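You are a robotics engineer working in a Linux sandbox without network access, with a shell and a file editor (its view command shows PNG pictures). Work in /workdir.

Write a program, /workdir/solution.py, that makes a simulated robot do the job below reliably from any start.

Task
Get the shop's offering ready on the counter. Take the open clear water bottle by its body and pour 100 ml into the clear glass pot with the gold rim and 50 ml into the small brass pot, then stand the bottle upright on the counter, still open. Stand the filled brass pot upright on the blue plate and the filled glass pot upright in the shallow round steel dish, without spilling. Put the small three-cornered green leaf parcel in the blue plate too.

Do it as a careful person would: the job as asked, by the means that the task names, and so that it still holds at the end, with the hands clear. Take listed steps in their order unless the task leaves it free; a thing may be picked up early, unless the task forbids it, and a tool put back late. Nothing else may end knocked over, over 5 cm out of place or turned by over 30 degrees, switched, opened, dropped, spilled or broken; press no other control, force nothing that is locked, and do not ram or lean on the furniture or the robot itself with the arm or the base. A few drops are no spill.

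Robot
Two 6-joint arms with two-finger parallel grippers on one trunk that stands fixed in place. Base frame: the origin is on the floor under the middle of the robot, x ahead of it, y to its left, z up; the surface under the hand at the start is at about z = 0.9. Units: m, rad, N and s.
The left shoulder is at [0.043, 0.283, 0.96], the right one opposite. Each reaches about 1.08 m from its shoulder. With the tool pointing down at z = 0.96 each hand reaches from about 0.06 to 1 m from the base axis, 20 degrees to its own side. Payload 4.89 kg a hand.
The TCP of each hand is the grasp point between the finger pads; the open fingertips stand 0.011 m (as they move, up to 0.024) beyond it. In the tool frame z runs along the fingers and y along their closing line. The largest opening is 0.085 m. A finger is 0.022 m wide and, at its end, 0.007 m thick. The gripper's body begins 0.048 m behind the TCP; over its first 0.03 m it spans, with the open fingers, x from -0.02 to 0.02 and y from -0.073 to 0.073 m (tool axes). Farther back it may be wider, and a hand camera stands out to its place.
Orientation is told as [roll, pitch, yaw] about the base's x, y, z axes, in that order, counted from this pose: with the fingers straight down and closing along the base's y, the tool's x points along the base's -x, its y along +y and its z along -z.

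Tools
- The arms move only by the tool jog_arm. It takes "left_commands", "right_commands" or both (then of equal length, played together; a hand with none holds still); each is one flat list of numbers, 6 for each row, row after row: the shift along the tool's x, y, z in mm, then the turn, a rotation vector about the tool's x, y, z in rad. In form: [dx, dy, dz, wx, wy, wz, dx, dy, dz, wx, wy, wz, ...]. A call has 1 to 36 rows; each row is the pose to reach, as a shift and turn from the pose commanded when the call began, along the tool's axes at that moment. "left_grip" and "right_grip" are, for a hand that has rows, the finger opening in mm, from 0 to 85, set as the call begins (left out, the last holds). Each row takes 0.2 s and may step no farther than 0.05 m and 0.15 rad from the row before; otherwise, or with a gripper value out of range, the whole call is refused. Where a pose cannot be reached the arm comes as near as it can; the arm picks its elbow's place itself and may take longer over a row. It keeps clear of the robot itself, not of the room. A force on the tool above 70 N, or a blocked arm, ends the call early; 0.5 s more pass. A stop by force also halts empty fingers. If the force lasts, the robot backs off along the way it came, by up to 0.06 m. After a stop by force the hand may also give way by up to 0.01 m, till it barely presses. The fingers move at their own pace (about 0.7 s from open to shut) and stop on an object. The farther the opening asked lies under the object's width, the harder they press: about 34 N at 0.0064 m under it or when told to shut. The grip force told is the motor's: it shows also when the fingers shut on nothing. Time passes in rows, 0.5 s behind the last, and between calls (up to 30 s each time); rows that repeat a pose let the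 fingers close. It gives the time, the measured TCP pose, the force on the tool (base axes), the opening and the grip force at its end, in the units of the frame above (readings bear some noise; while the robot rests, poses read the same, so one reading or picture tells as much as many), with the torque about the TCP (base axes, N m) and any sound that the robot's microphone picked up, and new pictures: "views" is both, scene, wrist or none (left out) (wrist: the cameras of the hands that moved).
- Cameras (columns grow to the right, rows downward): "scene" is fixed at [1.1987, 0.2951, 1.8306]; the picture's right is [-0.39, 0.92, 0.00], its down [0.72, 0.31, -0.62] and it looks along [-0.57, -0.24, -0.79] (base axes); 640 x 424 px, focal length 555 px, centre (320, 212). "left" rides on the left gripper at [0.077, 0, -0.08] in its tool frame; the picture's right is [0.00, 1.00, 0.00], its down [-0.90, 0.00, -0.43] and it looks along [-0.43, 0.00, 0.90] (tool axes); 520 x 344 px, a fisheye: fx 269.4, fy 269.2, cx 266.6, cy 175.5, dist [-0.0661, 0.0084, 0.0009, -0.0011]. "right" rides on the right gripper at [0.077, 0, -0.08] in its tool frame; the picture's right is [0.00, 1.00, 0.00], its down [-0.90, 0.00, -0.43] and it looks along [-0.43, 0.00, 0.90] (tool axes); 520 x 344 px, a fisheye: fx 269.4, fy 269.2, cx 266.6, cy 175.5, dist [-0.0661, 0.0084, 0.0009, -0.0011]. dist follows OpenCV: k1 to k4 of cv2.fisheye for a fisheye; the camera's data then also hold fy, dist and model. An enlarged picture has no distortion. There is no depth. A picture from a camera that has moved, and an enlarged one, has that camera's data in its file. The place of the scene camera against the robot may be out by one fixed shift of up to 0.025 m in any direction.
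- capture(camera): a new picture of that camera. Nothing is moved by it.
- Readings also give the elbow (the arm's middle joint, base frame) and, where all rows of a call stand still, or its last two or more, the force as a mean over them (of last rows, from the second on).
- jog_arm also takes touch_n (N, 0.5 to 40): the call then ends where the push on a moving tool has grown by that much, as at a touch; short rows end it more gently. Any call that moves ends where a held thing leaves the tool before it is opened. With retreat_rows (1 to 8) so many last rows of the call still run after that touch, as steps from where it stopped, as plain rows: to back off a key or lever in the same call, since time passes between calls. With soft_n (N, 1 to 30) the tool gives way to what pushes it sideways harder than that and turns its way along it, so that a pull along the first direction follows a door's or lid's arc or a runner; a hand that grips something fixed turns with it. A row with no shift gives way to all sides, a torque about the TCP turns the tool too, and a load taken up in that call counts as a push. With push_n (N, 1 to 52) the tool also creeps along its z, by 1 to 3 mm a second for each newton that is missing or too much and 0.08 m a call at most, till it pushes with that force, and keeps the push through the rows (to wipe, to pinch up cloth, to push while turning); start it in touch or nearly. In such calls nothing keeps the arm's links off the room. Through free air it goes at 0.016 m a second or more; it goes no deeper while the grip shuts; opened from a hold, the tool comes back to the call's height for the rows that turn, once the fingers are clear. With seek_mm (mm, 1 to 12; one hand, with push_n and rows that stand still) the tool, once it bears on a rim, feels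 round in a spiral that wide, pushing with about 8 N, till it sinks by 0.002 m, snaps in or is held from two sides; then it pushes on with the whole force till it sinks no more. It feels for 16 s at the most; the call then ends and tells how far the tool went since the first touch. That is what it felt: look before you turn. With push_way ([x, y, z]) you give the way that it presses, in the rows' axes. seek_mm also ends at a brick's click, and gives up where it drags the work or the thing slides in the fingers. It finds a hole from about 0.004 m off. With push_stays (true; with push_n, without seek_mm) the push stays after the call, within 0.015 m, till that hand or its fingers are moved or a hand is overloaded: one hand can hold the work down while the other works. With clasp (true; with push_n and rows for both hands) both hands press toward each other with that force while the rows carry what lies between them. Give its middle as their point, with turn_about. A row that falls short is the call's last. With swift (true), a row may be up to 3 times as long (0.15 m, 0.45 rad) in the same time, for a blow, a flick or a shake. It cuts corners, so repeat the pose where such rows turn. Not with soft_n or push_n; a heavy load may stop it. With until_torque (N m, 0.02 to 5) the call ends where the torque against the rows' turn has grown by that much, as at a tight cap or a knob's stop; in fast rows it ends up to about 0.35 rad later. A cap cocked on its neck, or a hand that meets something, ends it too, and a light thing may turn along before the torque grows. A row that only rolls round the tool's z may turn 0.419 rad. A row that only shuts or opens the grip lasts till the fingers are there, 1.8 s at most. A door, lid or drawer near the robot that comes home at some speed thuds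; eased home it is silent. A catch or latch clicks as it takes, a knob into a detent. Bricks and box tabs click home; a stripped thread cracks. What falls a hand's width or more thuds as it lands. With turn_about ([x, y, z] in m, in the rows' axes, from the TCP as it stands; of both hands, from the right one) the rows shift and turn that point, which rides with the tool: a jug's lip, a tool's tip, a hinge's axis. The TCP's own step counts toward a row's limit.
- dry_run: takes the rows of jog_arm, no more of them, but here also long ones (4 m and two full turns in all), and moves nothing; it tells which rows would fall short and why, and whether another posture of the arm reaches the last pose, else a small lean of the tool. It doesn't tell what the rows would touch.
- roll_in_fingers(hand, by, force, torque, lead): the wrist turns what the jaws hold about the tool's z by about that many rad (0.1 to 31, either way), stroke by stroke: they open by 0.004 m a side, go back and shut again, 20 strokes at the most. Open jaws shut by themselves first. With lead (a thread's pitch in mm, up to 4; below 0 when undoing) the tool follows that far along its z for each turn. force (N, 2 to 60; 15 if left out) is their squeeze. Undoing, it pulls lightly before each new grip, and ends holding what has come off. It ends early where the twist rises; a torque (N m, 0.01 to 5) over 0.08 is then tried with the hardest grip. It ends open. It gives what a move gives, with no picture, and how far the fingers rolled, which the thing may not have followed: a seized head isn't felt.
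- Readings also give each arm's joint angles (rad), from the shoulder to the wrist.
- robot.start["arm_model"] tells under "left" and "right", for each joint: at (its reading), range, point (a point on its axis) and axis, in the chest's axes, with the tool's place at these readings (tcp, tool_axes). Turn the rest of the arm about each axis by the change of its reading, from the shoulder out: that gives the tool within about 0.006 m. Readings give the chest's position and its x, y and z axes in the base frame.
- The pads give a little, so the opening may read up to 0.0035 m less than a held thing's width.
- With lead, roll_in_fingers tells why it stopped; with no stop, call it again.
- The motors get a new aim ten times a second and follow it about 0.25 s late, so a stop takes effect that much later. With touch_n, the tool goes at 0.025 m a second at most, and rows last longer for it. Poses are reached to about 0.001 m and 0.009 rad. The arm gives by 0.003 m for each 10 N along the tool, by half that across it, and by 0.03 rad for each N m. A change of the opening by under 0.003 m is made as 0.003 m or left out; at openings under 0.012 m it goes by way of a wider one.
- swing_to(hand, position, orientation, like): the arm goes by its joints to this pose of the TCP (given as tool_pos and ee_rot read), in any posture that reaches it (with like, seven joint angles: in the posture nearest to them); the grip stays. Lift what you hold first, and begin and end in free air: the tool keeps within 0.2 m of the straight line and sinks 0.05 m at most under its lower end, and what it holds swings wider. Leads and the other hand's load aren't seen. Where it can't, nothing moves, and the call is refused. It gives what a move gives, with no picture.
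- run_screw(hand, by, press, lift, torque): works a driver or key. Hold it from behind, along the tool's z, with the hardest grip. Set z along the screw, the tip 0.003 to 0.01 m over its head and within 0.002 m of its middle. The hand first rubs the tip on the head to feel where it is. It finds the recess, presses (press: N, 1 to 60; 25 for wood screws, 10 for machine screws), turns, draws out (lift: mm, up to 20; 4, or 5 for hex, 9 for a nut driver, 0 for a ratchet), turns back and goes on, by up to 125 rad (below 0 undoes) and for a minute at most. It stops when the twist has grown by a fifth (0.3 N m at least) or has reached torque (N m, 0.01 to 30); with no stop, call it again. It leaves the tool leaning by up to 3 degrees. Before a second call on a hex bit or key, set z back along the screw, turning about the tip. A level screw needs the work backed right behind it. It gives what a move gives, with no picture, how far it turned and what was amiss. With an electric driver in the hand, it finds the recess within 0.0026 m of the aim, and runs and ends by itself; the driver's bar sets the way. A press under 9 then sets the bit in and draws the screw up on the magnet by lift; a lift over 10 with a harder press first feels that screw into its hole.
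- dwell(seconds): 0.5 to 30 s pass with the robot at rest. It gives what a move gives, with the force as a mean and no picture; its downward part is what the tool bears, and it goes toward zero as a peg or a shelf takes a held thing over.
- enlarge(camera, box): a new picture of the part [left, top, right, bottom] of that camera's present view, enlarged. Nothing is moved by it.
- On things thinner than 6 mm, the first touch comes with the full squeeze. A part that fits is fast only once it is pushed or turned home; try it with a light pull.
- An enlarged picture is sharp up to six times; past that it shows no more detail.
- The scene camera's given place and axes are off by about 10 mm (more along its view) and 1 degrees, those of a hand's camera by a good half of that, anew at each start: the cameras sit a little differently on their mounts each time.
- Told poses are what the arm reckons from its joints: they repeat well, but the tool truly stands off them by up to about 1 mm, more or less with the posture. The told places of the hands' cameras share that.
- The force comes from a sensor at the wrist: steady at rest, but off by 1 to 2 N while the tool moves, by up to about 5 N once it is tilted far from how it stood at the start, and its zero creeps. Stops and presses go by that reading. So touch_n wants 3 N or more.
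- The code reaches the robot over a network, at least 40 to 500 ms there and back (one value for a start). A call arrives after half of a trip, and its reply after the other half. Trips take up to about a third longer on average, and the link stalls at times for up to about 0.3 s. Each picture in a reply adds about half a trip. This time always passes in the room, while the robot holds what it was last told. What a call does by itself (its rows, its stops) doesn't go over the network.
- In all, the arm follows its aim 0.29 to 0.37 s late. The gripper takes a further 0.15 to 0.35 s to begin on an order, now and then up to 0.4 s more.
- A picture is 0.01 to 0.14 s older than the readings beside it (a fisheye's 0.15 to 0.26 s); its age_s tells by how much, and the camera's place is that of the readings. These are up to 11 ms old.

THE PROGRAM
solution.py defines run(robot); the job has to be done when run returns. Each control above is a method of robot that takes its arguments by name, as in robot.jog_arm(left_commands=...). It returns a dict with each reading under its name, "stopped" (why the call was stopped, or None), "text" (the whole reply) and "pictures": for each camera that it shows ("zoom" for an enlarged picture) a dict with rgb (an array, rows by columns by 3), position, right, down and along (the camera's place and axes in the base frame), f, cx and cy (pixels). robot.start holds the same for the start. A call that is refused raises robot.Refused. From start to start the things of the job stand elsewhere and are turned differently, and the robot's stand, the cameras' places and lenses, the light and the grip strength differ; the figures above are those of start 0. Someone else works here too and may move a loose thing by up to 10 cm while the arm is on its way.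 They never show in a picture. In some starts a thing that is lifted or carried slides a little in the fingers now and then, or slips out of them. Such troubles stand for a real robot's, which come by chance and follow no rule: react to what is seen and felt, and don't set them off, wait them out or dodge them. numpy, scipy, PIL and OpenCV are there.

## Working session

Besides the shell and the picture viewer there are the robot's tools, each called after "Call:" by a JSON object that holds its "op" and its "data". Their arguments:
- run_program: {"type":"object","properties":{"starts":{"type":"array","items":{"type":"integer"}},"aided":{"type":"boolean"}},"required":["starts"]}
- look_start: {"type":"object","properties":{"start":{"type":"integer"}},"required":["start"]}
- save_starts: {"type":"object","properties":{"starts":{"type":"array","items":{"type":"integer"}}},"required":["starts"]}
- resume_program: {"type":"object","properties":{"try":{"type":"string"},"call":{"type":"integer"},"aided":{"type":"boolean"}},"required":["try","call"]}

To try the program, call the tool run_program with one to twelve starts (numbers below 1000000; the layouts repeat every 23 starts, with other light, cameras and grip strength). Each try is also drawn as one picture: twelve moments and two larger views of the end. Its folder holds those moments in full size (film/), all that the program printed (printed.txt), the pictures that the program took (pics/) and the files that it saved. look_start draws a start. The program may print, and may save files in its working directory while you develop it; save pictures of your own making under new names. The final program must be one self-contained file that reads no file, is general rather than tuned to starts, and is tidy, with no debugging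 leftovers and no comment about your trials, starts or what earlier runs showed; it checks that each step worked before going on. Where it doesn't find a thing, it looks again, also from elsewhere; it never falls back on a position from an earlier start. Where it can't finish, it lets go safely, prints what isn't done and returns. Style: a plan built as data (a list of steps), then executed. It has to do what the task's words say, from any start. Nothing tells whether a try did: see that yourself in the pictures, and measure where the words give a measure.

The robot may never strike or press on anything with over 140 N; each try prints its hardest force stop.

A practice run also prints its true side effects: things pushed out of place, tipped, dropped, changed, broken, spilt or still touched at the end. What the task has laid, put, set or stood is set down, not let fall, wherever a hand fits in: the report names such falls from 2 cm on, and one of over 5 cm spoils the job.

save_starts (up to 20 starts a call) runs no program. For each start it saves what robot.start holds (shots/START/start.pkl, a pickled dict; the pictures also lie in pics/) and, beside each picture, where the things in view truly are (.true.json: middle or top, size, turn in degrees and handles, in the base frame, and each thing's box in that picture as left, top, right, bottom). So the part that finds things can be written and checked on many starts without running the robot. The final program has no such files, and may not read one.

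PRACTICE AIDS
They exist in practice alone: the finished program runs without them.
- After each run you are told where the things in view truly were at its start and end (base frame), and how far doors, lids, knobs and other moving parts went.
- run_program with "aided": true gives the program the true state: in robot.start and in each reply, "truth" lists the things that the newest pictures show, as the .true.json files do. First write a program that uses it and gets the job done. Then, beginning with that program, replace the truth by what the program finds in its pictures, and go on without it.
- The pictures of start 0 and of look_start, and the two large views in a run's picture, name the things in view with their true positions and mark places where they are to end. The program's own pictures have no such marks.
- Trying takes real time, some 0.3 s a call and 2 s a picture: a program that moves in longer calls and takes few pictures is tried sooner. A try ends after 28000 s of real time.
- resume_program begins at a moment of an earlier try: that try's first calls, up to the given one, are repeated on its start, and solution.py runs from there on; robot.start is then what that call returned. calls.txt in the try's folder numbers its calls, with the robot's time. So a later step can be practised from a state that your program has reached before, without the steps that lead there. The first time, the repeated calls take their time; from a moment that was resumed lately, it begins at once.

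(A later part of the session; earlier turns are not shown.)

```bash
cd /workdir && head -130 runs/009_start23/log.txt | grep -v "  at " | cut -c1-150; grep "  at " runs/009_start23/log.txt | sed -n 7,20p
```

```text
   0.0 STEP find the things
   3.8   route left [0.53 0.24 1.34] (1, np.float64(1.34))
   5.7   route right [ 0.53 -0.24  1.34] (1, np.float64(1.34))
   7.7   see bottle left q0.97 dr9 [0.647 0.054 1.167]  #10
   7.7   see bottle right q0.93 dr-7 [0.645 0.059 1.167]  #11
   7.7   see bottle scene q0.95 dr-16 [0.645 0.053 1.167]  #12
   7.7   see glass pot right q1.00 dr0 [ 0.681 -0.222  0.966]  #13
   7.7   see glass pot left q0.90 dr3 [ 0.68  -0.221  0.966]  #14
   7.7   see glass pot scene q0.99 dr-5 [ 0.69  -0.223  0.967]  #15
   7.7   see brass pot left q0.90 dr4 [0.74  0.186 0.959]  #16
   7.7   see brass pot scene q0.96 dr-6 [0.742 0.184 0.959]  #17
   7.7   see plate left q1.00 dr3 [0.716 0.421 0.926]  #18
   7.7   see plate right q1.00 dr6 [0.71  0.418 0.926]  #19
   7.7   see plate scene q0.92 dr-2 [0.716 0.421 0.926]  #20
   7.7   see dish right q0.91 dr8 [ 0.667 -0.384  0.922]  #21
   7.7   see dish left q0.61 dr9 [ 0.668 -0.383  0.922]  #22
   7.7   see dish scene q0.42 dr24 [ 0.667 -0.399  0.922] REJECT #23
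   7.7   see parcel left q0.78 dr24 [0.527 0.251 0.912]  #24
   7.7   see parcel right q0.86 dr158 [0.53  0.253 0.912] REJECT #25
   7.7   see parcel scene q0.91 dr146 [0.531 0.252 0.912]  #26
   7.7   see cap right q1.00 dr11 [ 0.77  -0.049  0.916]  #27
   7.7   see cap scene q1.00 dr20 [ 0.77  -0.05   0.916]  #28
   7.7 SEARCH ['bottle', 'glass pot', 'brass pot', 'plate', 'dish', 'parcel', 'cap'] missing []
   7.7   route left [0.6  0.42 1.29] (1, np.float64(1.29))
  22.7   route right [ 0.6  -0.42  1.29] (1, np.float64(1.29))
  27.4   see bottle left q1.00 dr14 [0.649 0.056 1.167]  #33
  27.4   see bottle scene q0.97 dr-9 [0.648 0.052 1.167]  #34
  27.4   see glass pot right q0.97 dr-2 [ 0.683 -0.222  0.967]  #35
  27.4   see glass pot scene q0.68 dr-2 [ 0.684 -0.223  0.966]  #36
  27.4   see brass pot left q0.75 dr0 [0.742 0.187 0.959]  #37
  27.4   see brass pot right q0.90 dr15 [0.741 0.186 0.959]  #38
  27.4   see brass pot scene q0.98 dr-8 [0.741 0.186 0.959]  #39
  27.4   see plate left q1.00 dr2 [0.717 0.422 0.926]  #40
  27.4   see plate scene q0.88 dr-8 [0.715 0.422 0.926]  #41
  27.4   see plate right q0.56 dr-3 [0.716 0.421 0.926]  #42
  27.4   see dish right q0.80 dr5 [ 0.667 -0.389  0.922]  #43
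  27.4   see dish scene q0.44 dr25 [ 0.667 -0.403  0.922] REJECT #44
  27.4   see parcel left q0.96 dr0 [0.53  0.249 0.912]  #45
  27.4   see parcel right q0.74 dr364 [0.527 0.255 0.912] REJECT #46
  27.4   see parcel scene q0.88 dr146 [0.531 0.251 0.912]  #47
  27.4   see cap right q1.00 dr13 [ 0.771 -0.05   0.916]  #48
  27.4   see cap left q1.00 dr14 [ 0.77  -0.05   0.916]  #49
  27.4   see cap scene q1.00 dr19 [ 0.771 -0.051  0.916]  #50
  27.4 STEP pour 100 ml into the glass pot
  27.4   see bottle left q1.00 dr4 [0.648 0.05  1.167]  #51
  27.4   see bottle scene q0.97 dr-9 [0.648 0.051 1.167]  #52
  27.4   level left [0.179  0.5559] 569.4 #53
  27.4   level right [0.1776 0.5794] 564.9 #54
  27.4   level scene [0.1782 0.6291] 566.8 #55
  27.4 VOLUME 566.9268029296597
  27.4   route right [ 0.4  -0.42  1.3 ] (1, np.float64(1.3))
  42.3   route left [0.57 0.09 1.01] (1, np.float64(1.01))
  46.5   see bottle right q0.64 dr-2 [0.651 0.052 1.167]  #61
  46.5   see bottle scene q0.97 dr-9 [0.648 0.051 1.167]  #62
  52.4 SEIZED left bottle 0.0629 26.9
  52.4   see glass pot left q0.00 dr0 [ 0.684 -0.224  0.966] REJECT #66
  52.4   see glass pot scene q0.97 dr-2 [ 0.684 -0.224  0.966]  #67
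  52.4   see glass pot left q0.00 dr0 [ 0.684 -0.224  0.966] REJECT #68
  52.4   see glass pot scene q0.97 dr-2 [ 0.684 -0.224  0.966]  #69
  52.4   see brass pot scene q0.98 dr-7 [0.741 0.185 0.959]  #70
  52.4   see dish left q0.53 dr-37 [ 0.668 -0.38   0.922]  #71
  52.4   see parcel right q0.97 dr12 [0.53  0.248 0.912]  #72
  52.4   see cap scene q1.00 dr20 [ 0.771 -0.051  0.916]  #73
  52.4   route right [ 0.58 -0.1   1.28] (1, np.float64(1.284))
  59.7   see glass pot left q0.00 dr0 [ 0.684 -0.224  0.966] REJECT #76
  59.7   see glass pot right q1.00 dr-1 [ 0.684 -0.224  0.966]  #77
  59.7   see glass pot scene q0.97 dr-2 [ 0.684 -0.224  0.966]  #78
  59.7   route left [ 0.56 -0.29  1.02] (4, np.float64(1.024))
  67.6   see glass pot left q0.00 dr0 [ 0.684 -0.224  0.966] REJECT #85
  67.6   see glass pot right q1.00 dr-1 [ 0.684 -0.224  0.966]  #86
  67.6   see glass pot scene q0.97 dr-2 [ 0.684 -0.224  0.966]  #87
  67.6 STANCE left glass pot [ 30. -65.] 0.0
  69.5   see bottle right q0.88 dr7 [ 0.562 -0.294  1.18 ]  #89
  69.5   see bottle scene q0.97 dr7 [ 0.562 -0.294  1.18 ]  #90
  69.5   hold turn 0.38 ring [ 1.   0.  -0.2] w 0.0629 err [ 0.5 -0.4 -0.2] 0.1 0
  71.1   level right [0.1792 0.6618] 570.1 #92
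  71.1   level scene [0.1786 0.7415] 568.1 #93
  71.1 VOLUME 569.8063598729217
  77.3   see bottle right q0.47 dr50 [ 0.662 -0.242  1.004] REJECT #95
  77.3   see bottle scene q0.34 dr319 [ 0.67  -0.252  0.998] REJECT #96
  83.2 PRINT pour 100 ml into the glass pot: the neck of the held bottle is not to be seen
  83.2   see glass pot left q0.00 dr0 [ 0.684 -0.224  0.966] REJECT #98
  83.2   see glass pot right q1.00 dr-1 [ 0.684 -0.224  0.966]  #99
  83.2   see glass pot scene q0.97 dr-2 [ 0.684 -0.224  0.966]  #100
  83.2   see glass pot left q0.00 dr0 [ 0.684 -0.224  0.966] REJECT #101
  83.2   see glass pot right q1.00 dr-1 [ 0.684 -0.224  0.966]  #102
  83.2   see dish scene q0.89 dr5 [ 0.669 -0.389  0.921]  #103
  83.2   see cap scene q1.00 dr21 [ 0.771 -0.05   0.916]  #104
  83.2   route right [ 0.53 -0.1   1.28] (1, np.float64(1.284))
  87.2   see glass pot left q0.00 dr0 [ 0.684 -0.224  0.966] REJECT #107
  87.2   see glass pot right q1.00 dr-1 [ 0.684 -0.224  0.966]  #108
  87.2   see glass pot scene q1.00 dr-1 [ 0.684 -0.223  0.966]  #109
  87.2   route left [ 0.55 -0.26  1.02] (3, np.float64(1.024))
  91.2   see glass pot left q0.00 dr0 [ 0.684 -0.224  0.966] REJECT #114
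  91.2   see glass pot right q1.00 dr-1 [ 0.684 -0.224  0.966]  #115
  91.2   see glass pot scene q1.00 dr-0 [ 0.684 -0.223  0.966]  #116
  91.2 STANCE left glass pot [ 15. -65.] 0.0
  93.2   see bottle right q0.82 dr13 [ 0.547 -0.257  1.183]  #118
  93.2   see bottle scene q0.99 dr14 [ 0.549 -0.26   1.183]  #119
  93.2   hold turn 0.36 ring [1.  0.  0.1] w 0.0629 err [ 0.9 -0.3  0.6] 0.3 0
  94.8   level right [0.1792 0.6504] 570.1 #121
  94.8   level scene [0.1778 0.6595] 565.5 #122
  94.8 VOLUME 569.2303170155766
 100.9   see bottle right q0.47 dr125 [ 0.66  -0.234  1.006] REJECT #124
 100.9   see bottle scene q0.62 dr721 [ 0.658 -0.229  1.008] REJECT #125
  27.4   at glass pot err [ 0.3 -0.6]
  27.4   at brass pot err [1.5 0. ]
  27.4   at plate err [ 2.4 -0.3]
  27.4   at dish err [-0.6 -0.7]
  27.4   at bottle err [1.6 0.2]
  46.5   at bottle err [1.7 0.1]
  52.4   at glass pot err [ 0.6 -0.8]
  52.4   at glass pot err [ 0.6 -0.8]
  52.4   at brass pot err [ 1.5 -0.2]
  52.4   at dish err [ 0.4 -0.6]
  52.4   at cap err [ 0.9 -0.7]
  59.7   at glass pot err [ 1.  -0.9]
  67.6   at glass pot err [ 1.  -0.9]
  83.2   at glass pot err [ 1.  -0.9]
```

```bash
cd /workdir; ls; wc -l src/*.py
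```

```text
build.sh
dev.py
exp1.py
exp2.py
exp3.py
exp4.py
exp5.py
exp6.py
lib.py
mont.py
pics
runs
shots
sol.py
solution.py
src
start0
t1.py
t2.py
t3.py
t4.py
t5.py
t6.py
t7.py
t8.py
t9.py
view
views.pkl
x_common.py
x_debug.py
  108 src/a_head.py
   51 src/b_things.py
  228 src/c_vision.py
  206 src/d_arms.py
  126 src/e_water.py
  252 src/f_eyes.py
  224 src/g_planner.py
  443 src/h_job.py
 1638 total
```

```bash
cd /workdir; cat src/a_head.py src/b_things.py src/c_vision.py
```

```text
"""Get the shop's offering ready: pour two measures of water and arrange the pots and the parcel.

The things are found by fitting their outlines in enlarged pictures, which also calibrates the
cameras. Arm poses are chosen with a sphere model of the robot. A pour is metered by the loss of
weight while the tilted bottle stands still, and checked against the water level in the bottle.
"""
from collections import namedtuple
from copy import copy
from dataclasses import dataclass, field
from itertools import product

import cv2
import numpy as np
from scipy.ndimage import gaussian_filter1d, map_coordinates, maximum_filter
from scipy.optimize import brentq, least_squares
from scipy.spatial.transform import Rotation

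# ---------------------------------------------------------------------------------------------
# Geometry
# ---------------------------------------------------------------------------------------------

X, Y, UP = np.eye(3)
TOOL_DOWN = np.diag([-1.0, 1.0, -1.0])
COUNTER_Z = 0.9


def turn(vector):
    """Rotation matrix of a rotation vector."""
    return cv2.Rodrigues(np.asarray(vector, float))[0]


def turn_vector(matrix):
    return Rotation.from_matrix(matrix).as_rotvec()


def heading(angle):
    """Level unit vector(s) at an azimuth."""
    return np.stack([np.cos(angle), np.sin(angle), np.zeros_like(angle)], -1)


def azimuth(vector):
    return float(np.arctan2(vector[1], vector[0]))


def wrapped(angle):
    return (angle + np.pi) % (2 * np.pi) - np.pi


def length(vectors):
    return np.linalg.norm(vectors, axis=-1)


def unit(vectors):
    return vectors / np.maximum(length(vectors), 1e-12)[..., None]


def ramp(values, zero, one):
    """0 at `zero`, 1 at `one`, clipped outside."""
    return np.clip((values - zero) / (one - zero), 0.0, 1.0)


def eased(count):
    """Shares of a way, in `count` steps that start and end gently."""
    shares = np.arange(1, count + 1) / count
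    return shares ** 2 * (3 - 2 * shares)


def circle(radius, height, count=48):
    return radius * heading(np.arange(count) * 2 * np.pi / count) + height * UP


class Pose(namedtuple("Pose", "p R")):
    """A position and an orientation; `a @ b` chains poses."""

    def __matmul__(self, other):
        return Pose(self.p + self.R @ other.p, self.R @ other.R)

    def inverse(self):
        return Pose(-self.R.T @ self.p, self.R.T)

    def apply(self, points):
        return np.asarray(points) @ self.R.T + self.p

    def shifted(self, shift):
        return Pose(self.p + shift, self.R)

    def at_height(self, z):
        return self.shifted((z - self.p[2]) * UP)

    def gap(self, other):
        """Distance and angle to another pose."""
        cosine = (np.trace(self.R.T @ other.R) - 1) / 2
        return length(other.p - self.p), np.arccos(np.clip(cosine, -1, 1))

    def toward(self, other, shares):
        spin = turn_vector(self.R.T @ other.R)
        return [Pose(self.p + s * (other.p - self.p), self.R @ turn(s * spin)) for s in shares]


def standing(position, yaw=0.0):
    return Pose(np.array(position, float), turn(yaw * UP))


def tool_axes(bearing, dip=np.pi / 2):
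    """The tool points along `bearing`, `dip` below level, with its camera underneath."""
    return turn(bearing * UP) @ turn((dip - np.pi / 2) * Y) @ TOOL_DOWN


# ---------------------------------------------------------------------------------------------
# The things
# ---------------------------------------------------------------------------------------------


def lathe(*profile):
    return np.concatenate([circle(radius, height) for radius, height in profile])


@dataclass
class Kind:
    """Size and looks of a thing. Its frame has the origin under its middle, z up."""
    radius: float               # of the upright cylinder that holds it
    height: float
    mark: tuple                 # radius and height of the level circle by which it is known
    tint: tuple = None          # hue, hue tolerance (degrees) and least saturation
    band: float = 0.0           # half the thickness, if the mark is a thin ring
    hull: np.ndarray = None     # points that span the outline of a solid thing
    range_error: float = 0.02   # relative error of the distance told by its apparent size
    least_quality: float = 0.6  # share of the outline that has to be seen

    @property
    def middle(self):
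        return self.mark[1] * UP


KINDS = {
    "bottle": Kind(0.034, 0.283, (0.0141, 0.267), (232, 16, 0.35), band=0.0017, range_error=0.01),
    "glass pot": Kind(0.043, 0.069, (0.03087, 0.0665), (42, 12, 0.4), band=0.003,
                      range_error=0.005),
    "brass pot": Kind(0.029, 0.060, (0.0289, 0.0588), (36, 16, 0.45), range_error=0.01, hull=lathe(
        (0.0166, 0.0), (0.0253, 0.0116), (0.0283, 0.0226), (0.0289, 0.0588))),
    "plate": Kind(0.110, 0.027, (0.1101, 0.0255), (206, 16, 0.3), hull=lathe((0.1101, 0.0255)),
                  range_error=0.003, least_quality=0.45),
    "dish": Kind(0.063, 0.023, (0.0602, 0.0215), band=0.003, least_quality=0.5),
    "parcel": Kind(0.055, 0.020, (0.02, 0.012), (98, 24, 0.3), hull=np.array([
        [-0.0556, 0.0191, 0.0], [0.0367, 0.0191, 0.0], [0.0, -0.0219, 0.0],
        [-0.0562, 0.0219, 0.0175], [0.0365, 0.0219, 0.0143], [-0.0002, -0.0101, 0.0195]])),
    "cap": Kind(0.016, 0.016, (0.016, 0.016), (232, 16, 0.45),
                hull=lathe((0.016, 0.0), (0.016, 0.016))),
}

# How a thing is gripped: height of the TCP above its foot, opening before, width when held.
Grip = namedtuple("Grip", "height opening width")
GRIPS = {
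    "bottle": Grip(0.110, 0.085, 0.065),
    "glass pot": Grip(0.071, 0.085, 0.063),
    "brass pot": Grip(0.043, 0.078, 0.0575),
    "parcel": Grip(0.025, 0.060, 0.038),
}
FLOOR_Z = COUNTER_Z + 0.004     # inside the plate and the dish

# ---------------------------------------------------------------------------------------------
# Pictures
# ---------------------------------------------------------------------------------------------

WORK_AREA = (0.34, 0.90, -0.78, 0.78)       # x and y limits of the search
GRID = 0.002
Fit = namedtuple("Fit", "pose quality")


class Picture:
    """A picture with its camera; `mounts` holds each camera's correction of its told pose."""

    def __init__(self, camera, data, mounts):
        self.camera, self.data, self.mounts = camera, data, mounts
        self.rgb = np.asarray(data["rgb"], np.float32)
        axes = np.array([data["right"], data["down"], data["along"]], float).T
        self.told = Pose(np.array(data["position"], float), Rotation.from_matrix(axes).as_matrix())
        self.tints = {}

    @property
    def pose(self):
        return self.told @ self.mounts[self.camera]

    def project(self, points):
        """Pixel indices (column, row) of points in the base frame."""
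        data = self.data
        local = self.pose.inverse().apply(points)
        if data.get("model") == "fisheye":
            off = np.maximum(length(local[..., :2]), 1e-9)
            angle = np.minimum(np.arctan2(off, local[..., 2]), 1.4)
            scale = angle * np.polyval([*data["dist"][::-1], 1.0], angle ** 2) / off
        else:
            scale = 1 / np.maximum(local[..., 2], 1e-3)
        focal = np.array([data["f"], data.get("fy", data["f"])])
        return local[..., :2] * scale[..., None] * focal + [data["cx"] - 0.5, data["cy"] - 0.5]

    def shows(self, points, border=2):
        pixels = self.project(points)
        size = np.array(self.rgb.shape[1::-1])
        return np.all((pixels >= border) & (pixels <= size - 1 - border), -1)

    def pixels_per_metre(self, point):
        steps = self.project(point + 1e-3 * np.eye(3)) - self.project(point)
        return np.linalg.norm(steps, 2) * 1e3

    def tint(self, kind):
        """How well each pixel has the colour of a kind, from 0 to 1."""
        if kind.tint not in self.tints:
            hue, saturation, value = cv2.split(cv2.cvtColor(
                cv2.GaussianBlur(self.rgb, (0, 0), 0.6), cv2.COLOR_RGB2HSV))
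            wanted, tolerance, least = kind.tint
            off = np.abs((hue - wanted + 180) % 360 - 180)
            self.tints[kind.tint] = (ramp(off, 1.5 * tolerance, 0.75 * tolerance)
                                     * ramp(saturation, 0.5 * least, 1.25 * least)
                                     * ramp(value, 10, 22)).astype(np.float32)
        return self.tints[kind.tint]


def sample(image, pixels):
    pixels = pixels.astype(np.float32)
    return cv2.remap(image, pixels[..., 0], pixels[..., 1], cv2.INTER_LINEAR,
                     borderMode=cv2.BORDER_REPLICATE)


def level_grid(area, z):
    xs, ys = np.arange(area[0], area[1], GRID), np.arange(area[2], area[3], GRID)
    return np.stack(np.broadcast_arrays(xs[:, None], ys[None, :], z), -1)


def ring_mean(image, inner, outer, order=0):
    """Mean over a ring round each grid cell; order 2 keeps the radial part of a direction field."""
    reach = int(outer / GRID) + 1
    x, y = np.mgrid[-reach:reach + 1, -reach:reach + 1] * GRID
    ring = (np.hypot(x, y) >= inner) & (np.hypot(x, y) <= outer)
    kernel = ring * np.exp(-1j * order * np.arctan2(y, x)) / ring.sum()
    mean = cv2.filter2D(np.real(image).astype(np.float32), -1, kernel.real)
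    if order:
        mean -= cv2.filter2D(np.imag(image).astype(np.float32), -1, kernel.imag)
    return mean


def likeness(picture, name, grid):
    """How much each cell of a level grid looks like the middle of a thing's mark."""
    kind = KINDS[name]
    radius = kind.mark[0]
    pixels, shown = picture.project(grid), picture.shows(grid)
    blur = 0.4 * GRID * picture.pixels_per_metre(grid.mean((0, 1)))

    def flat(image):
        return sample(cv2.GaussianBlur(image, (0, 0), blur), pixels)

    if kind.tint is None:
        slope_x, slope_y = np.gradient(np.log(flat(picture.rgb.mean(2)) + 20))
        slope = (slope_x + 1j * slope_y) * shown
        edges = slope ** 2 / (np.abs(slope) ** 2 + 0.04 ** 2)
        plate = flat(picture.tint(KINDS["plate"]))
        return (ring_mean(edges, radius - 0.008, radius + 0.002, 2)
                - ring_mean(plate, radius, radius + 0.02))
    tint = flat(picture.tint(kind)) * shown
    if kind.band:
        half = max(kind.band, 0.002)
        return (ring_mean(tint, radius - half, radius + half) - ring_mean(tint, 0, 0.55 * radius)
                - ring_mean(tint, radius + 2.5 * half, radius + 5 * half))
    inner = 0.65 * radius if name == "plate" else 0.0
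    outer = 1.15 * radius if name == "plate" else kind.radius + 0.004
    return ring_mean(tint, inner, 0.95 * radius) - ring_mean(tint, outer, outer + 0.015)


def candidates(pictures, name, area, foot_z=COUNTER_Z, slack=0.0, count=3):
    """Likely places of a thing, best first; the pictures may disagree by `slack`."""
    kind = KINDS[name]
    grid = level_grid(np.add(area, (kind.radius + 0.02) * np.array([-1, 1, -1, 1])),
                      foot_z + kind.mark[1])
    scores = [np.maximum(likeness(picture, name, grid), 0) for picture in pictures]
    spread = 2 * int(slack / GRID) + 1
    total = np.mean([maximum_filter(score, spread) + 0.2 * score for score in scores], 0)
    total *= np.all((grid[..., :2] >= area[::2]) & (grid[..., :2] <= area[1::2]), -1)
    places = []
    while len(places) < count and total.max() > 0.04:
        best = grid.reshape(-1, 3)[total.argmax()]
        places.append(best - kind.middle)
        total[length(grid - best) < kind.mark[0] + 2 * slack] = 0
    return places


def outline(picture, kind, pose):
    """Points of a thing's outline, in its own frame, and their outward normals in the picture."""
    if kind.band:
        middle = circle(*kind.mark, 60)
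        sight = middle - pose.inverse().apply(picture.pose.p)
        radial = unit(middle * [1, 1, 0])
        across = unit(np.cross(np.cross(UP, radial), sight))
        across *= np.sign(np.sum(across * radial, -1))[:, None]
        outward = np.concatenate([across, -across])
        points = np.concatenate([middle, middle]) + kind.band * outward
        ahead = picture.project(pose.apply(points + 1e-4 * outward))
        return points, unit(ahead - picture.project(pose.apply(points)))
    pixels = picture.project(pose.apply(kind.hull))
    corners = cv2.convexHull(pixels.astype(np.float32), returnPoints=False).ravel()
    points, normals = [], []
    for a, b in zip(corners, np.roll(corners, -1)):
        start, side = kind.hull[a], kind.hull[b] - kind.hull[a]
        along = unit(pixels[b] - pixels[a])
        if len(kind.hull) < 12:
            shares = np.arange(0.003, length(side) - 0.002, 0.003) / length(side)
        else:
            shares = [0.5] if length(side) < 0.2 * kind.radius else []
        points += [start + share * side for share in shares]
        normals += [[along[1], -along[0]]] * len(shares)
    return np.reshape(points, (-1, 3)), np.reshape(normals, (-1, 2))


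def edge_offsets(picture, kind, pixels, normals, reach):
    """Along each normal: how far off the thing's edge is (pixels), and how plain it is (0 to 1)."""
    steps = np.arange(-np.ceil(reach) - 4, np.ceil(reach) + 4.1, 0.5)
    lines = pixels[:, None] + steps[None, :, None] * normals[:, None]
    colours = sample(cv2.GaussianBlur(picture.rgb, (0, 0), 0.7), lines)
    contrast = length(gaussian_filter1d(colours, 2, axis=1, order=1))
    if kind.tint is None:
        plain = ramp(contrast, 0, 8)
    else:
        plain = -7.5 * gaussian_filter1d(sample(picture.tint(kind), lines), 3, axis=1, order=1)
    rows = np.arange(len(pixels))
    best = np.argmax(plain * ramp(np.abs(steps), 2.5 * reach, 0) * (np.abs(steps) <= reach), 1)
    weights = contrast ** 4 * (np.abs(steps - steps[best, None]) <= 2) + 1e-9
    return weights @ steps / weights.sum(1), np.clip(plain[rows, best], 0, 1)


def fit_outline(picture, name, guess, free_height=False, reaches=(8, 4, 2, 1, 1)):
    """Move a thing until its outline lies on the picture's edges; reaches are in millimetres."""
    kind, pose, quality = KINDS[name], guess, 0.0
    scale = picture.pixels_per_metre(guess.apply(kind.middle))
    free = np.array([1, 1, free_height, name == "parcel"], bool)

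    def moved(change):
        full = np.zeros(4)
        full[free] = change
        return Pose(pose.p + full[:3], turn(20 * full[3] * UP) @ pose.R)

    for reach in reaches:
        points, normals = outline(picture, kind, pose)
        shown = picture.shows(pose.apply(points))
        if shown.sum() < 12:
            return Fit(pose, 0.0)
        points, normals = points[shown], normals[shown]
        pixels = picture.project(pose.apply(points))
        offsets, plain = edge_offsets(picture, kind, pixels, normals, max(reach * scale / 1e3, 2.5))
        edges = pixels + offsets[:, None] * normals

        def misses(change):
            return np.sum((picture.project(moved(change).apply(points)) - edges) * normals, -1)

        change = least_squares(lambda c: np.r_[misses(c) * plain, c * 30], np.zeros(free.sum()),
                               loss="cauchy", f_scale=max(0.15 * reach * scale / 1e3, 0.7),
                               x_scale=1e-3, max_nfev=15).x
        close = np.abs(misses(change)) < max(0.0007 * scale, 1.2)
        quality = np.sum(close & (plain > 0.3)) / len(shown)
        pose = moved(change)
    return Fit(pose, quality)


def parcel_yaws(picture, place):
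    """The parcel's three likeliest turns, by how its faces cover the green in the picture."""
    kind = KINDS["parcel"]
    tint = picture.tint(kind)
    poses, covers = [], []
    for yaw in np.arange(24) * np.pi / 12:
        pose = standing(place, yaw)
        pose = pose.shifted(-pose.R @ kind.hull[:3].mean(0))
        mask = np.zeros_like(tint)
        corners = picture.project(pose.apply(kind.hull)).astype(np.int32)
        cv2.fillConvexPoly(mask, cv2.convexHull(corners), 1.0)
        poses.append(pose)
        covers.append(np.sum(mask * (tint - 0.5)))
    return [poses[i] for i in np.argsort(covers)[::-1][:3]]


def detect(picture, name, near, reach):
    """The best fit of an upright thing within `reach` of a place in an enlarged picture."""
    area = (near[0] - reach, near[0] + reach, near[1] - reach, near[1] + reach)
    fits = [Fit(standing(near), 0.0)]
    for place in candidates([picture], name, area, near[2], count=2):
        guesses = parcel_yaws(picture, place) if name == "parcel" else [standing(place)]
        fits += [fit_outline(picture, name, guess, free_height=True) for guess in guesses]
    return max(fits, key=lambda fit: fit.quality)
```

```bash
cd /workdir; cat src/d_arms.py src/e_water.py
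```

```text
# ---------------------------------------------------------------------------------------------
# Arms
# ---------------------------------------------------------------------------------------------

SIDES = {"left": 1, "right": -1}
RIGHT_BASE = np.array([0.06, -0.42, 0.96])      # the left arm is the right one's mirror image
UPPER_ARM, FOREARM, WRIST_SIDE, WRIST_LINK, TOOL_LENGTH = 0.425, 0.392, 0.134, 0.1, 0.242
JOINT_LOW = np.array([-2.0, -1.2, 0.35, -1.0, 0.4, -2.9])
JOINT_HIGH = np.array([2.0, 1.8, 2.7, 4.6, 2.7, 2.9])
MAST = np.array([-0.04, 0.0])
OPEN = 0.085
ROW_SECONDS, SETTLE_SECONDS, WEIGH_SECONDS, ARM_LAG = 0.2, 0.5, 0.5, 0.33
PAD_SPHERES, ARM_SPHERES = 4, 25                # the first so many spheres of an arm's model
BOTTLE_SPHERES = np.array([                     # heights and radii
    (0.028, 0.037), (0.06, 0.035), (0.095, 0.035), (0.13, 0.035), (0.165, 0.035),
    (0.195, 0.034), (0.225, 0.027), (0.25, 0.018), (0.272, 0.016)])


class Trouble(Exception):
    """Something did not go as planned; the step that met it is tried again."""


def arm_model(side, poses, opening=OPEN):
    """Joint angles (n, 6) and covering spheres (n, m, 4) for n tool poses; NaN if out of reach."""
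    mirror = np.array([1.0, -SIDES[side], 1.0])
    p = np.array([pose.p for pose in poses]) * mirror
    R = np.array([pose.R for pose in poses]) * mirror[:, None] * mirror
    tool_x, tool_z = R[:, :, 0], R[:, :, 2]

    def dot(a, b):
        return np.sum(a * b, -1)

    wrist = p - TOOL_LENGTH * tool_z - RIGHT_BASE
    with np.errstate(invalid="ignore", divide="ignore"):
        pan = np.arctan2(wrist[:, 1], wrist[:, 0]) - np.arcsin(WRIST_SIDE / length(wrist[:, :2]))
        out = heading(pan)
        aside = np.cross(UP, out)
        pitch = np.arctan2(-dot(tool_z, out), -tool_z[:, 2])
        link = np.cos(pitch)[:, None] * out - np.sin(pitch)[:, None] * UP
        forearm_end = wrist - WRIST_LINK * link - WRIST_SIDE * aside
        bend = np.arccos((dot(forearm_end, forearm_end) - UPPER_ARM ** 2 - FOREARM ** 2)
                         / (2 * UPPER_ARM * FOREARM))
    lift = (np.arctan2(dot(forearm_end, out), forearm_end[:, 2])
            - np.arctan2(FOREARM * np.sin(bend), UPPER_ARM + FOREARM * np.cos(bend)))
    joints = np.stack([pan, lift, bend, lift + bend - pitch,
                       np.arccos(np.clip(dot(tool_z, aside), -1, 1)),
                       np.arctan2(dot(tool_x, np.cross(link, tool_z)), -dot(tool_x, link))], -1)
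    elbow = UPPER_ARM * (np.sin(lift)[:, None] * out + np.cos(lift)[:, None] * UP)
    links = [(wrist - share * WRIST_LINK * link, 0.052) for share in (0, 0.5, 1)]
    links += [(forearm_end + 0.06 * aside, 0.05)]
    links += [(forearm_end + share * (elbow - forearm_end), 0.055) for share in np.arange(6) / 5]
    links += [(share * elbow + WRIST_SIDE * aside, 0.062) for share in (0.4, 0.7, 1)]
    gripper = gripper_spheres(opening)
    centres = np.concatenate([p[:, None] + gripper[:, :3] @ R.transpose(0, 2, 1),
                              np.stack([centre for centre, _ in links], 1) + RIGHT_BASE], 1)
    radii = np.r_[gripper[:, 3], [radius for _, radius in links]]
    return joints, with_radii(centres * mirror, radii)


def gripper_spheres(opening):
    """Spheres over the gripper and its camera, in the tool frame, from the finger pads back."""
    half = opening / 2
    fingers = [(0, side * y, z, radius) for y, z, radius in (
        (half + 0.003, 0.008, 0.011), (half + 0.005, -0.012, 0.012),
        (half + 0.012, -0.04, 0.02), (0.045, -0.07, 0.025)) for side in (1, -1)]
    return np.array(fingers + [(0.077, 0, -0.09, 0.028), (0, 0, -0.095, 0.04),
                               (0, 0, -0.14, 0.042), (0, 0, -0.19, 0.045)])


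def with_radii(centres, radii):
    return np.concatenate([centres, np.broadcast_to(radii, centres.shape[:-1])[..., None]], -1)


def thing_spheres(name, pose):
    kind = KINDS[name]
    if name == "bottle":
        centres, radii = BOTTLE_SPHERES[:, :1] * UP, BOTTLE_SPHERES[:, 1]
    elif name == "parcel":
        corners = kind.hull[:3]
        centres, radii = 0.01 * UP + 0.85 * np.r_[corners, -corners / 2, [[0, 0, 0]]], 0.01
    else:
        centres, radii = [kind.height / 2 * UP], 1.05 * kind.radius
    return with_radii(pose.apply(centres), radii)


def outside(*gaps):
    """Distance to a box or cylinder from the signed gaps to its faces."""
    gaps = np.stack(np.broadcast_arrays(*gaps))
    return np.linalg.norm(np.maximum(gaps, 0), axis=0) + np.minimum(gaps.max(0), 0)


def sphere_gaps(spheres, others):
    """Least gap from each of n sets of spheres to the other spheres."""
    others = others.reshape(-1, 4)
    gaps = length(spheres[:, :, None, :3] - others[:, :3]) - spheres[:, :, None, 3] - others[:, 3]
    return gaps.min((1, 2))


class Link:
    """The robot's controls, with the newest readings."""

    def __init__(self, robot):
        self.robot, self.readings = robot, robot.start

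    def call(self, control, **arguments):
        try:
            reply = getattr(self.robot, control)(**arguments)
        except self.robot.Refused as refusal:
            raise Trouble(f"{control} was refused: {refusal}") from refusal
        self.readings = {**self.readings, **reply}
        return reply

    @property
    def time(self):
        return float(self.readings["time"])


class Hand:
    """One arm with its gripper, and what it holds."""

    def __init__(self, link, side):
        self.link, self.side = link, side
        self.held = None            # name of the thing held
        self.hold = None            # its pose in the tool frame
        self.origin = None          # where it was taken from

    def reading(self, name):
        return np.array(self.link.readings[f"{self.side}_{name}"], float)

    @property
    def pose(self):
        axes = Rotation.from_euler("xyz", self.reading("ee_rot")).as_matrix() @ TOOL_DOWN
        return Pose(self.reading("tool_pos"), axes)

    @property
    def opening(self):
        return float(self.reading("grip_width"))

    def rows(self, poses):
        back = self.pose.inverse()
        steps = [back @ pose for pose in poses]
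        flat = np.ravel([np.r_[1000 * step.p, turn_vector(step.R)] for step in steps])
        return {f"{self.side}_commands": flat.tolist()}

    def play(self, poses, **options):
        """Go through rows of poses; returns why the call was stopped, or None."""
        return self.link.call("jog_arm", **self.rows(poses), **options)["stopped"]

    def can_follow(self, poses):
        return "every row is in reach" in self.link.call("dry_run", **self.rows(poses))["text"]

    def follow(self, poses):
        """Go through rows of poses and check that the last one was reached."""
        stopped = self.play(poses)
        if stopped:
            raise Trouble(stopped)
        distance, angle = self.pose.gap(poses[-1])
        if distance > 0.008 or angle > 0.05:
            raise Trouble(f"the {self.side} hand fell short of its pose")

    def move(self, goal):
        """Go straight to a pose, easing in and out, and more slowly with a load."""
        distance, angle = self.pose.gap(goal)
        way = max(distance, angle / 3)
        if way < 0.0005:
            return
        speed, acceleration = (0.16, 0.5) if self.held else (0.22, 1.0)
        seconds = max(1.5 * way / speed, np.sqrt(6 * way / acceleration))
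        count = int(np.ceil(seconds / ROW_SECONDS))
        if count > 35:
            self.move(self.pose.toward(goal, [0.5])[0])
            self.move(goal)
        else:
            self.follow(self.pose.toward(goal, eased(count)) + [goal])

    def lower(self, depth):
        """Go down gently, by `depth` at the most; tells whether something was met."""
        count = int(np.clip(np.ceil(depth / 0.002), 2, 36))
        start = self.pose
        poses = start.toward(start.shifted(-depth * UP), np.arange(1, count + 1) / count)
        return self.play(poses, touch_n=3.5) is not None

    def grip(self, opening):
        self.link.call("jog_arm", **{f"{self.side}_commands": [0.0] * 24,
                                     f"{self.side}_grip": 1000 * min(opening, OPEN)})

    def weigh(self):
        """The upward force on the resting tool, as a mean over a short while."""
        self.link.call("dwell", seconds=WEIGH_SECONDS)
        return self.reading("mean force")[2]

    def grips(self, name):
        return abs(self.opening - GRIPS[name].width) < (0.012 if name == "parcel" else 0.006)

    def model(self, poses, opening=None, load=None):
        """Joints and spheres of the arm at tool poses, with its load: (name, pose in the tool)."""
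        joints, spheres = arm_model(self.side, poses, opening or self.opening)
        name, hold = load or (self.held, self.hold)
        if name:
            carried = [thing_spheres(name, pose @ hold) for pose in poses]
            spheres = np.concatenate([spheres, carried], 1)
        return joints, spheres

    def spheres(self, poses=None, loaded=True):
        spheres = self.model(poses or [self.pose])[1][:, :None if loaded else ARM_SPHERES]
        return spheres[np.isfinite(spheres).all(-1)]

# ---------------------------------------------------------------------------------------------
# Water
# ---------------------------------------------------------------------------------------------

MOUTH_Z = KINDS["bottle"].height
SLICES = np.arange(0.0025, MOUTH_Z, 0.001)
BORE = np.interp(SLICES, [0.0, 0.2, 0.215, 0.262], [0.032, 0.032, 0.029, 0.0118])
LIP = np.array([0.0128, 0.0, MOUTH_Z])
WEIR_HEAD, WEIR_FLOW = 0.005, 16.0      # ml/s at this head; the flow goes with the head's 1.5th power
ML_WEIGHT = 0.00981
CALM_EXCESS = 90.0                      # ml above the lip
BLIND_SECONDS = 3.5                     # from a tilt to the earliest stop that rests on weighing
BACK_STEP = 0.11                        # rad in a row, when the bottle is taken back


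def upright_volume(level):
    """Millilitres in the upright bottle at a water level."""
    return float(np.interp(level, SLICES + 0.0005, np.cumsum(np.pi * BORE ** 2) * 1e3))


def tilted_volume(tilt, head):
    """Millilitres in the tilted bottle when the water stands `head` above the lip."""
    tilt, head = np.asarray(tilt)[..., None], np.asarray(head)[..., None]
    shore = BORE[-1] + ((SLICES - MOUTH_Z) * np.cos(tilt) - head) / np.sin(tilt)
    shore = np.clip(shore / BORE, -1, 1)
    return 1e3 * np.sum(BORE ** 2 * (np.arccos(shore) - shore * np.sqrt(1 - shore ** 2)), -1)


def brim_tilt(volume):
    """The tilt at which the water reaches the lip."""
    return brentq(lambda tilt: tilted_volume(tilt, 0.0) - volume, 0.5, 2.2)


def water_level(picture, bottle):
    """Height of the water above the bottle's foot, and the share of its shoreline that was seen."""
    smooth = cv2.GaussianBlur(picture.rgb, (0, 0), 1.0)
    slopes = [cv2.Sobel(smooth, -1, dx, 1 - dx) / 8 for dx in (1, 0)]
    levels = np.arange(0.04, 0.225, 0.0002)
    shores = (np.interp(levels, SLICES, BORE)[:, None, None] * circle(1, 0, 72)
              + levels[:, None, None] * UP + bottle.p)
    aside = unit(np.cross(UP, bottle.p - picture.pose.p))
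    scores = []
    for shift in np.arange(-5, 6) * 0.0004:
        points = shores + shift * aside
        pixels = picture.project(points)
        along = unit(np.roll(pixels, -1, 1) - np.roll(pixels, 1, 1))[..., None]
        right, down = (sample(slope, pixels) for slope in slopes)
        across = length(right * along[:, :, 1] - down * along[:, :, 0])
        beside = length(right * along[:, :, 0] + down * along[:, :, 1])
        plain = across ** 2 / (across ** 2 + 9 * beside ** 2 + 1.5 ** 2)
        scores.append(np.mean(plain * picture.shows(points), 1))
    scores = gaussian_filter1d(np.max(scores, 0), 1.0)
    return levels[scores.argmax()], scores.max()


class Meter:
    """Follows a pour with a cloud of guesses, which are sifted by the bottle's loss of weight.

    The force sensor's zero changes whenever the arm moves, so only readings at one tilt can be
    compared; what runs out in between follows from the flow law.
    """

    def __init__(self, volume, doubt, tilt, time, count=3000):
        self.random = np.random.default_rng(1)
        self.tilt, self.time = tilt, time
        self.volume = volume + doubt * self.random.standard_normal(count)
        self.rate = WEIR_FLOW * (1 + 0.05 * self.random.standard_normal(count))
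        self.poured = np.zeros(count)
        self.zero = None

    def wait(self, time, tilt=None):
        """Let the water run until `time`, while the bottle turns evenly to `tilt`."""
        count = max(1, int(np.ceil((time - self.time) / 0.05)))
        step = max(time - self.time, 0.0) / count
        tilt = self.tilt if tilt is None else tilt
        tilts = self.tilt + (tilt - self.tilt) * (np.arange(count) + 0.5) / count
        for brim, full in zip(tilted_volume(tilts, 0.0), tilted_volume(tilts, WEIR_HEAD)):
            out = step * self.rate * (np.maximum(self.volume - brim, 0) / (full - brim)) ** 1.5
            self.volume, self.poured = self.volume - out, self.poured + out
        self.tilt, self.time = tilt, max(time, self.time)

    def turn(self, start, seconds, tilt):
        self.wait(start + ARM_LAG)
        self.wait(start + ARM_LAG + seconds, tilt)
        self.zero = None

    def weigh(self, time, force):
        self.wait(time)
        count = len(self.poured)
        noise = self.random.standard_normal((3, count))
        reading = force / ML_WEIGHT
        if self.zero is None:
            self.zero = reading - self.poured + 1.6 * noise[0]
            return
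        weights = (1 + ((reading - self.zero - self.poured) / 1.6) ** 2 / 6) ** -3.5
        kept = self.random.choice(count, count, p=weights / weights.sum())
        slips = self.random.random(count) < 0.03
        self.volume = self.volume[kept] + np.where(slips, 25.0, 1.0) * noise[1]
        self.zero = self.zero[kept] + 0.4 * noise[2]
        self.rate, self.poured = self.rate[kept], self.poured[kept]

    def forecast(self, start, tilt, seconds):
        """What each guess ends with if the bottle is turned to `tilt`, held there and taken back."""
        future = copy(self)
        future.volume, future.rate, future.poured = (
            values[:200] for values in (self.volume, self.rate, self.poured))
        future.turn(start, 2 * ROW_SECONDS if tilt != self.tilt else 0.0, tilt)
        future.wait(future.time + seconds)
        future.wait(future.time + ROW_SECONDS, tilt - BACK_STEP)
        return future.poured

    def next_tilt(self, start, wanted):
        """The greatest tilt that gives a calm stream and leaves time to weigh before stopping."""
        tilt = self.tilt
        while (np.mean(self.volume) - tilted_volume(tilt, 0.0) < CALM_EXCESS and np.quantile(
                self.forecast(start, tilt + 0.002, BLIND_SECONDS), 0.95) < wanted + 2):
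            tilt += 0.002
        return tilt

    def rows_left(self, start, wanted, most=25):
        """For how many more rows the bottle is to be held as it is; `most` stands for longer."""
        ends = [np.mean(self.forecast(start, self.tilt, 0.0))]
        while ends[-1] < wanted and len(ends) <= most:
            ends.append(np.mean(self.forecast(start, self.tilt, len(ends) * ROW_SECONDS)))
        return int(np.argmin(np.abs(np.array(ends) - wanted) - 1e-6 * np.arange(len(ends))))
```

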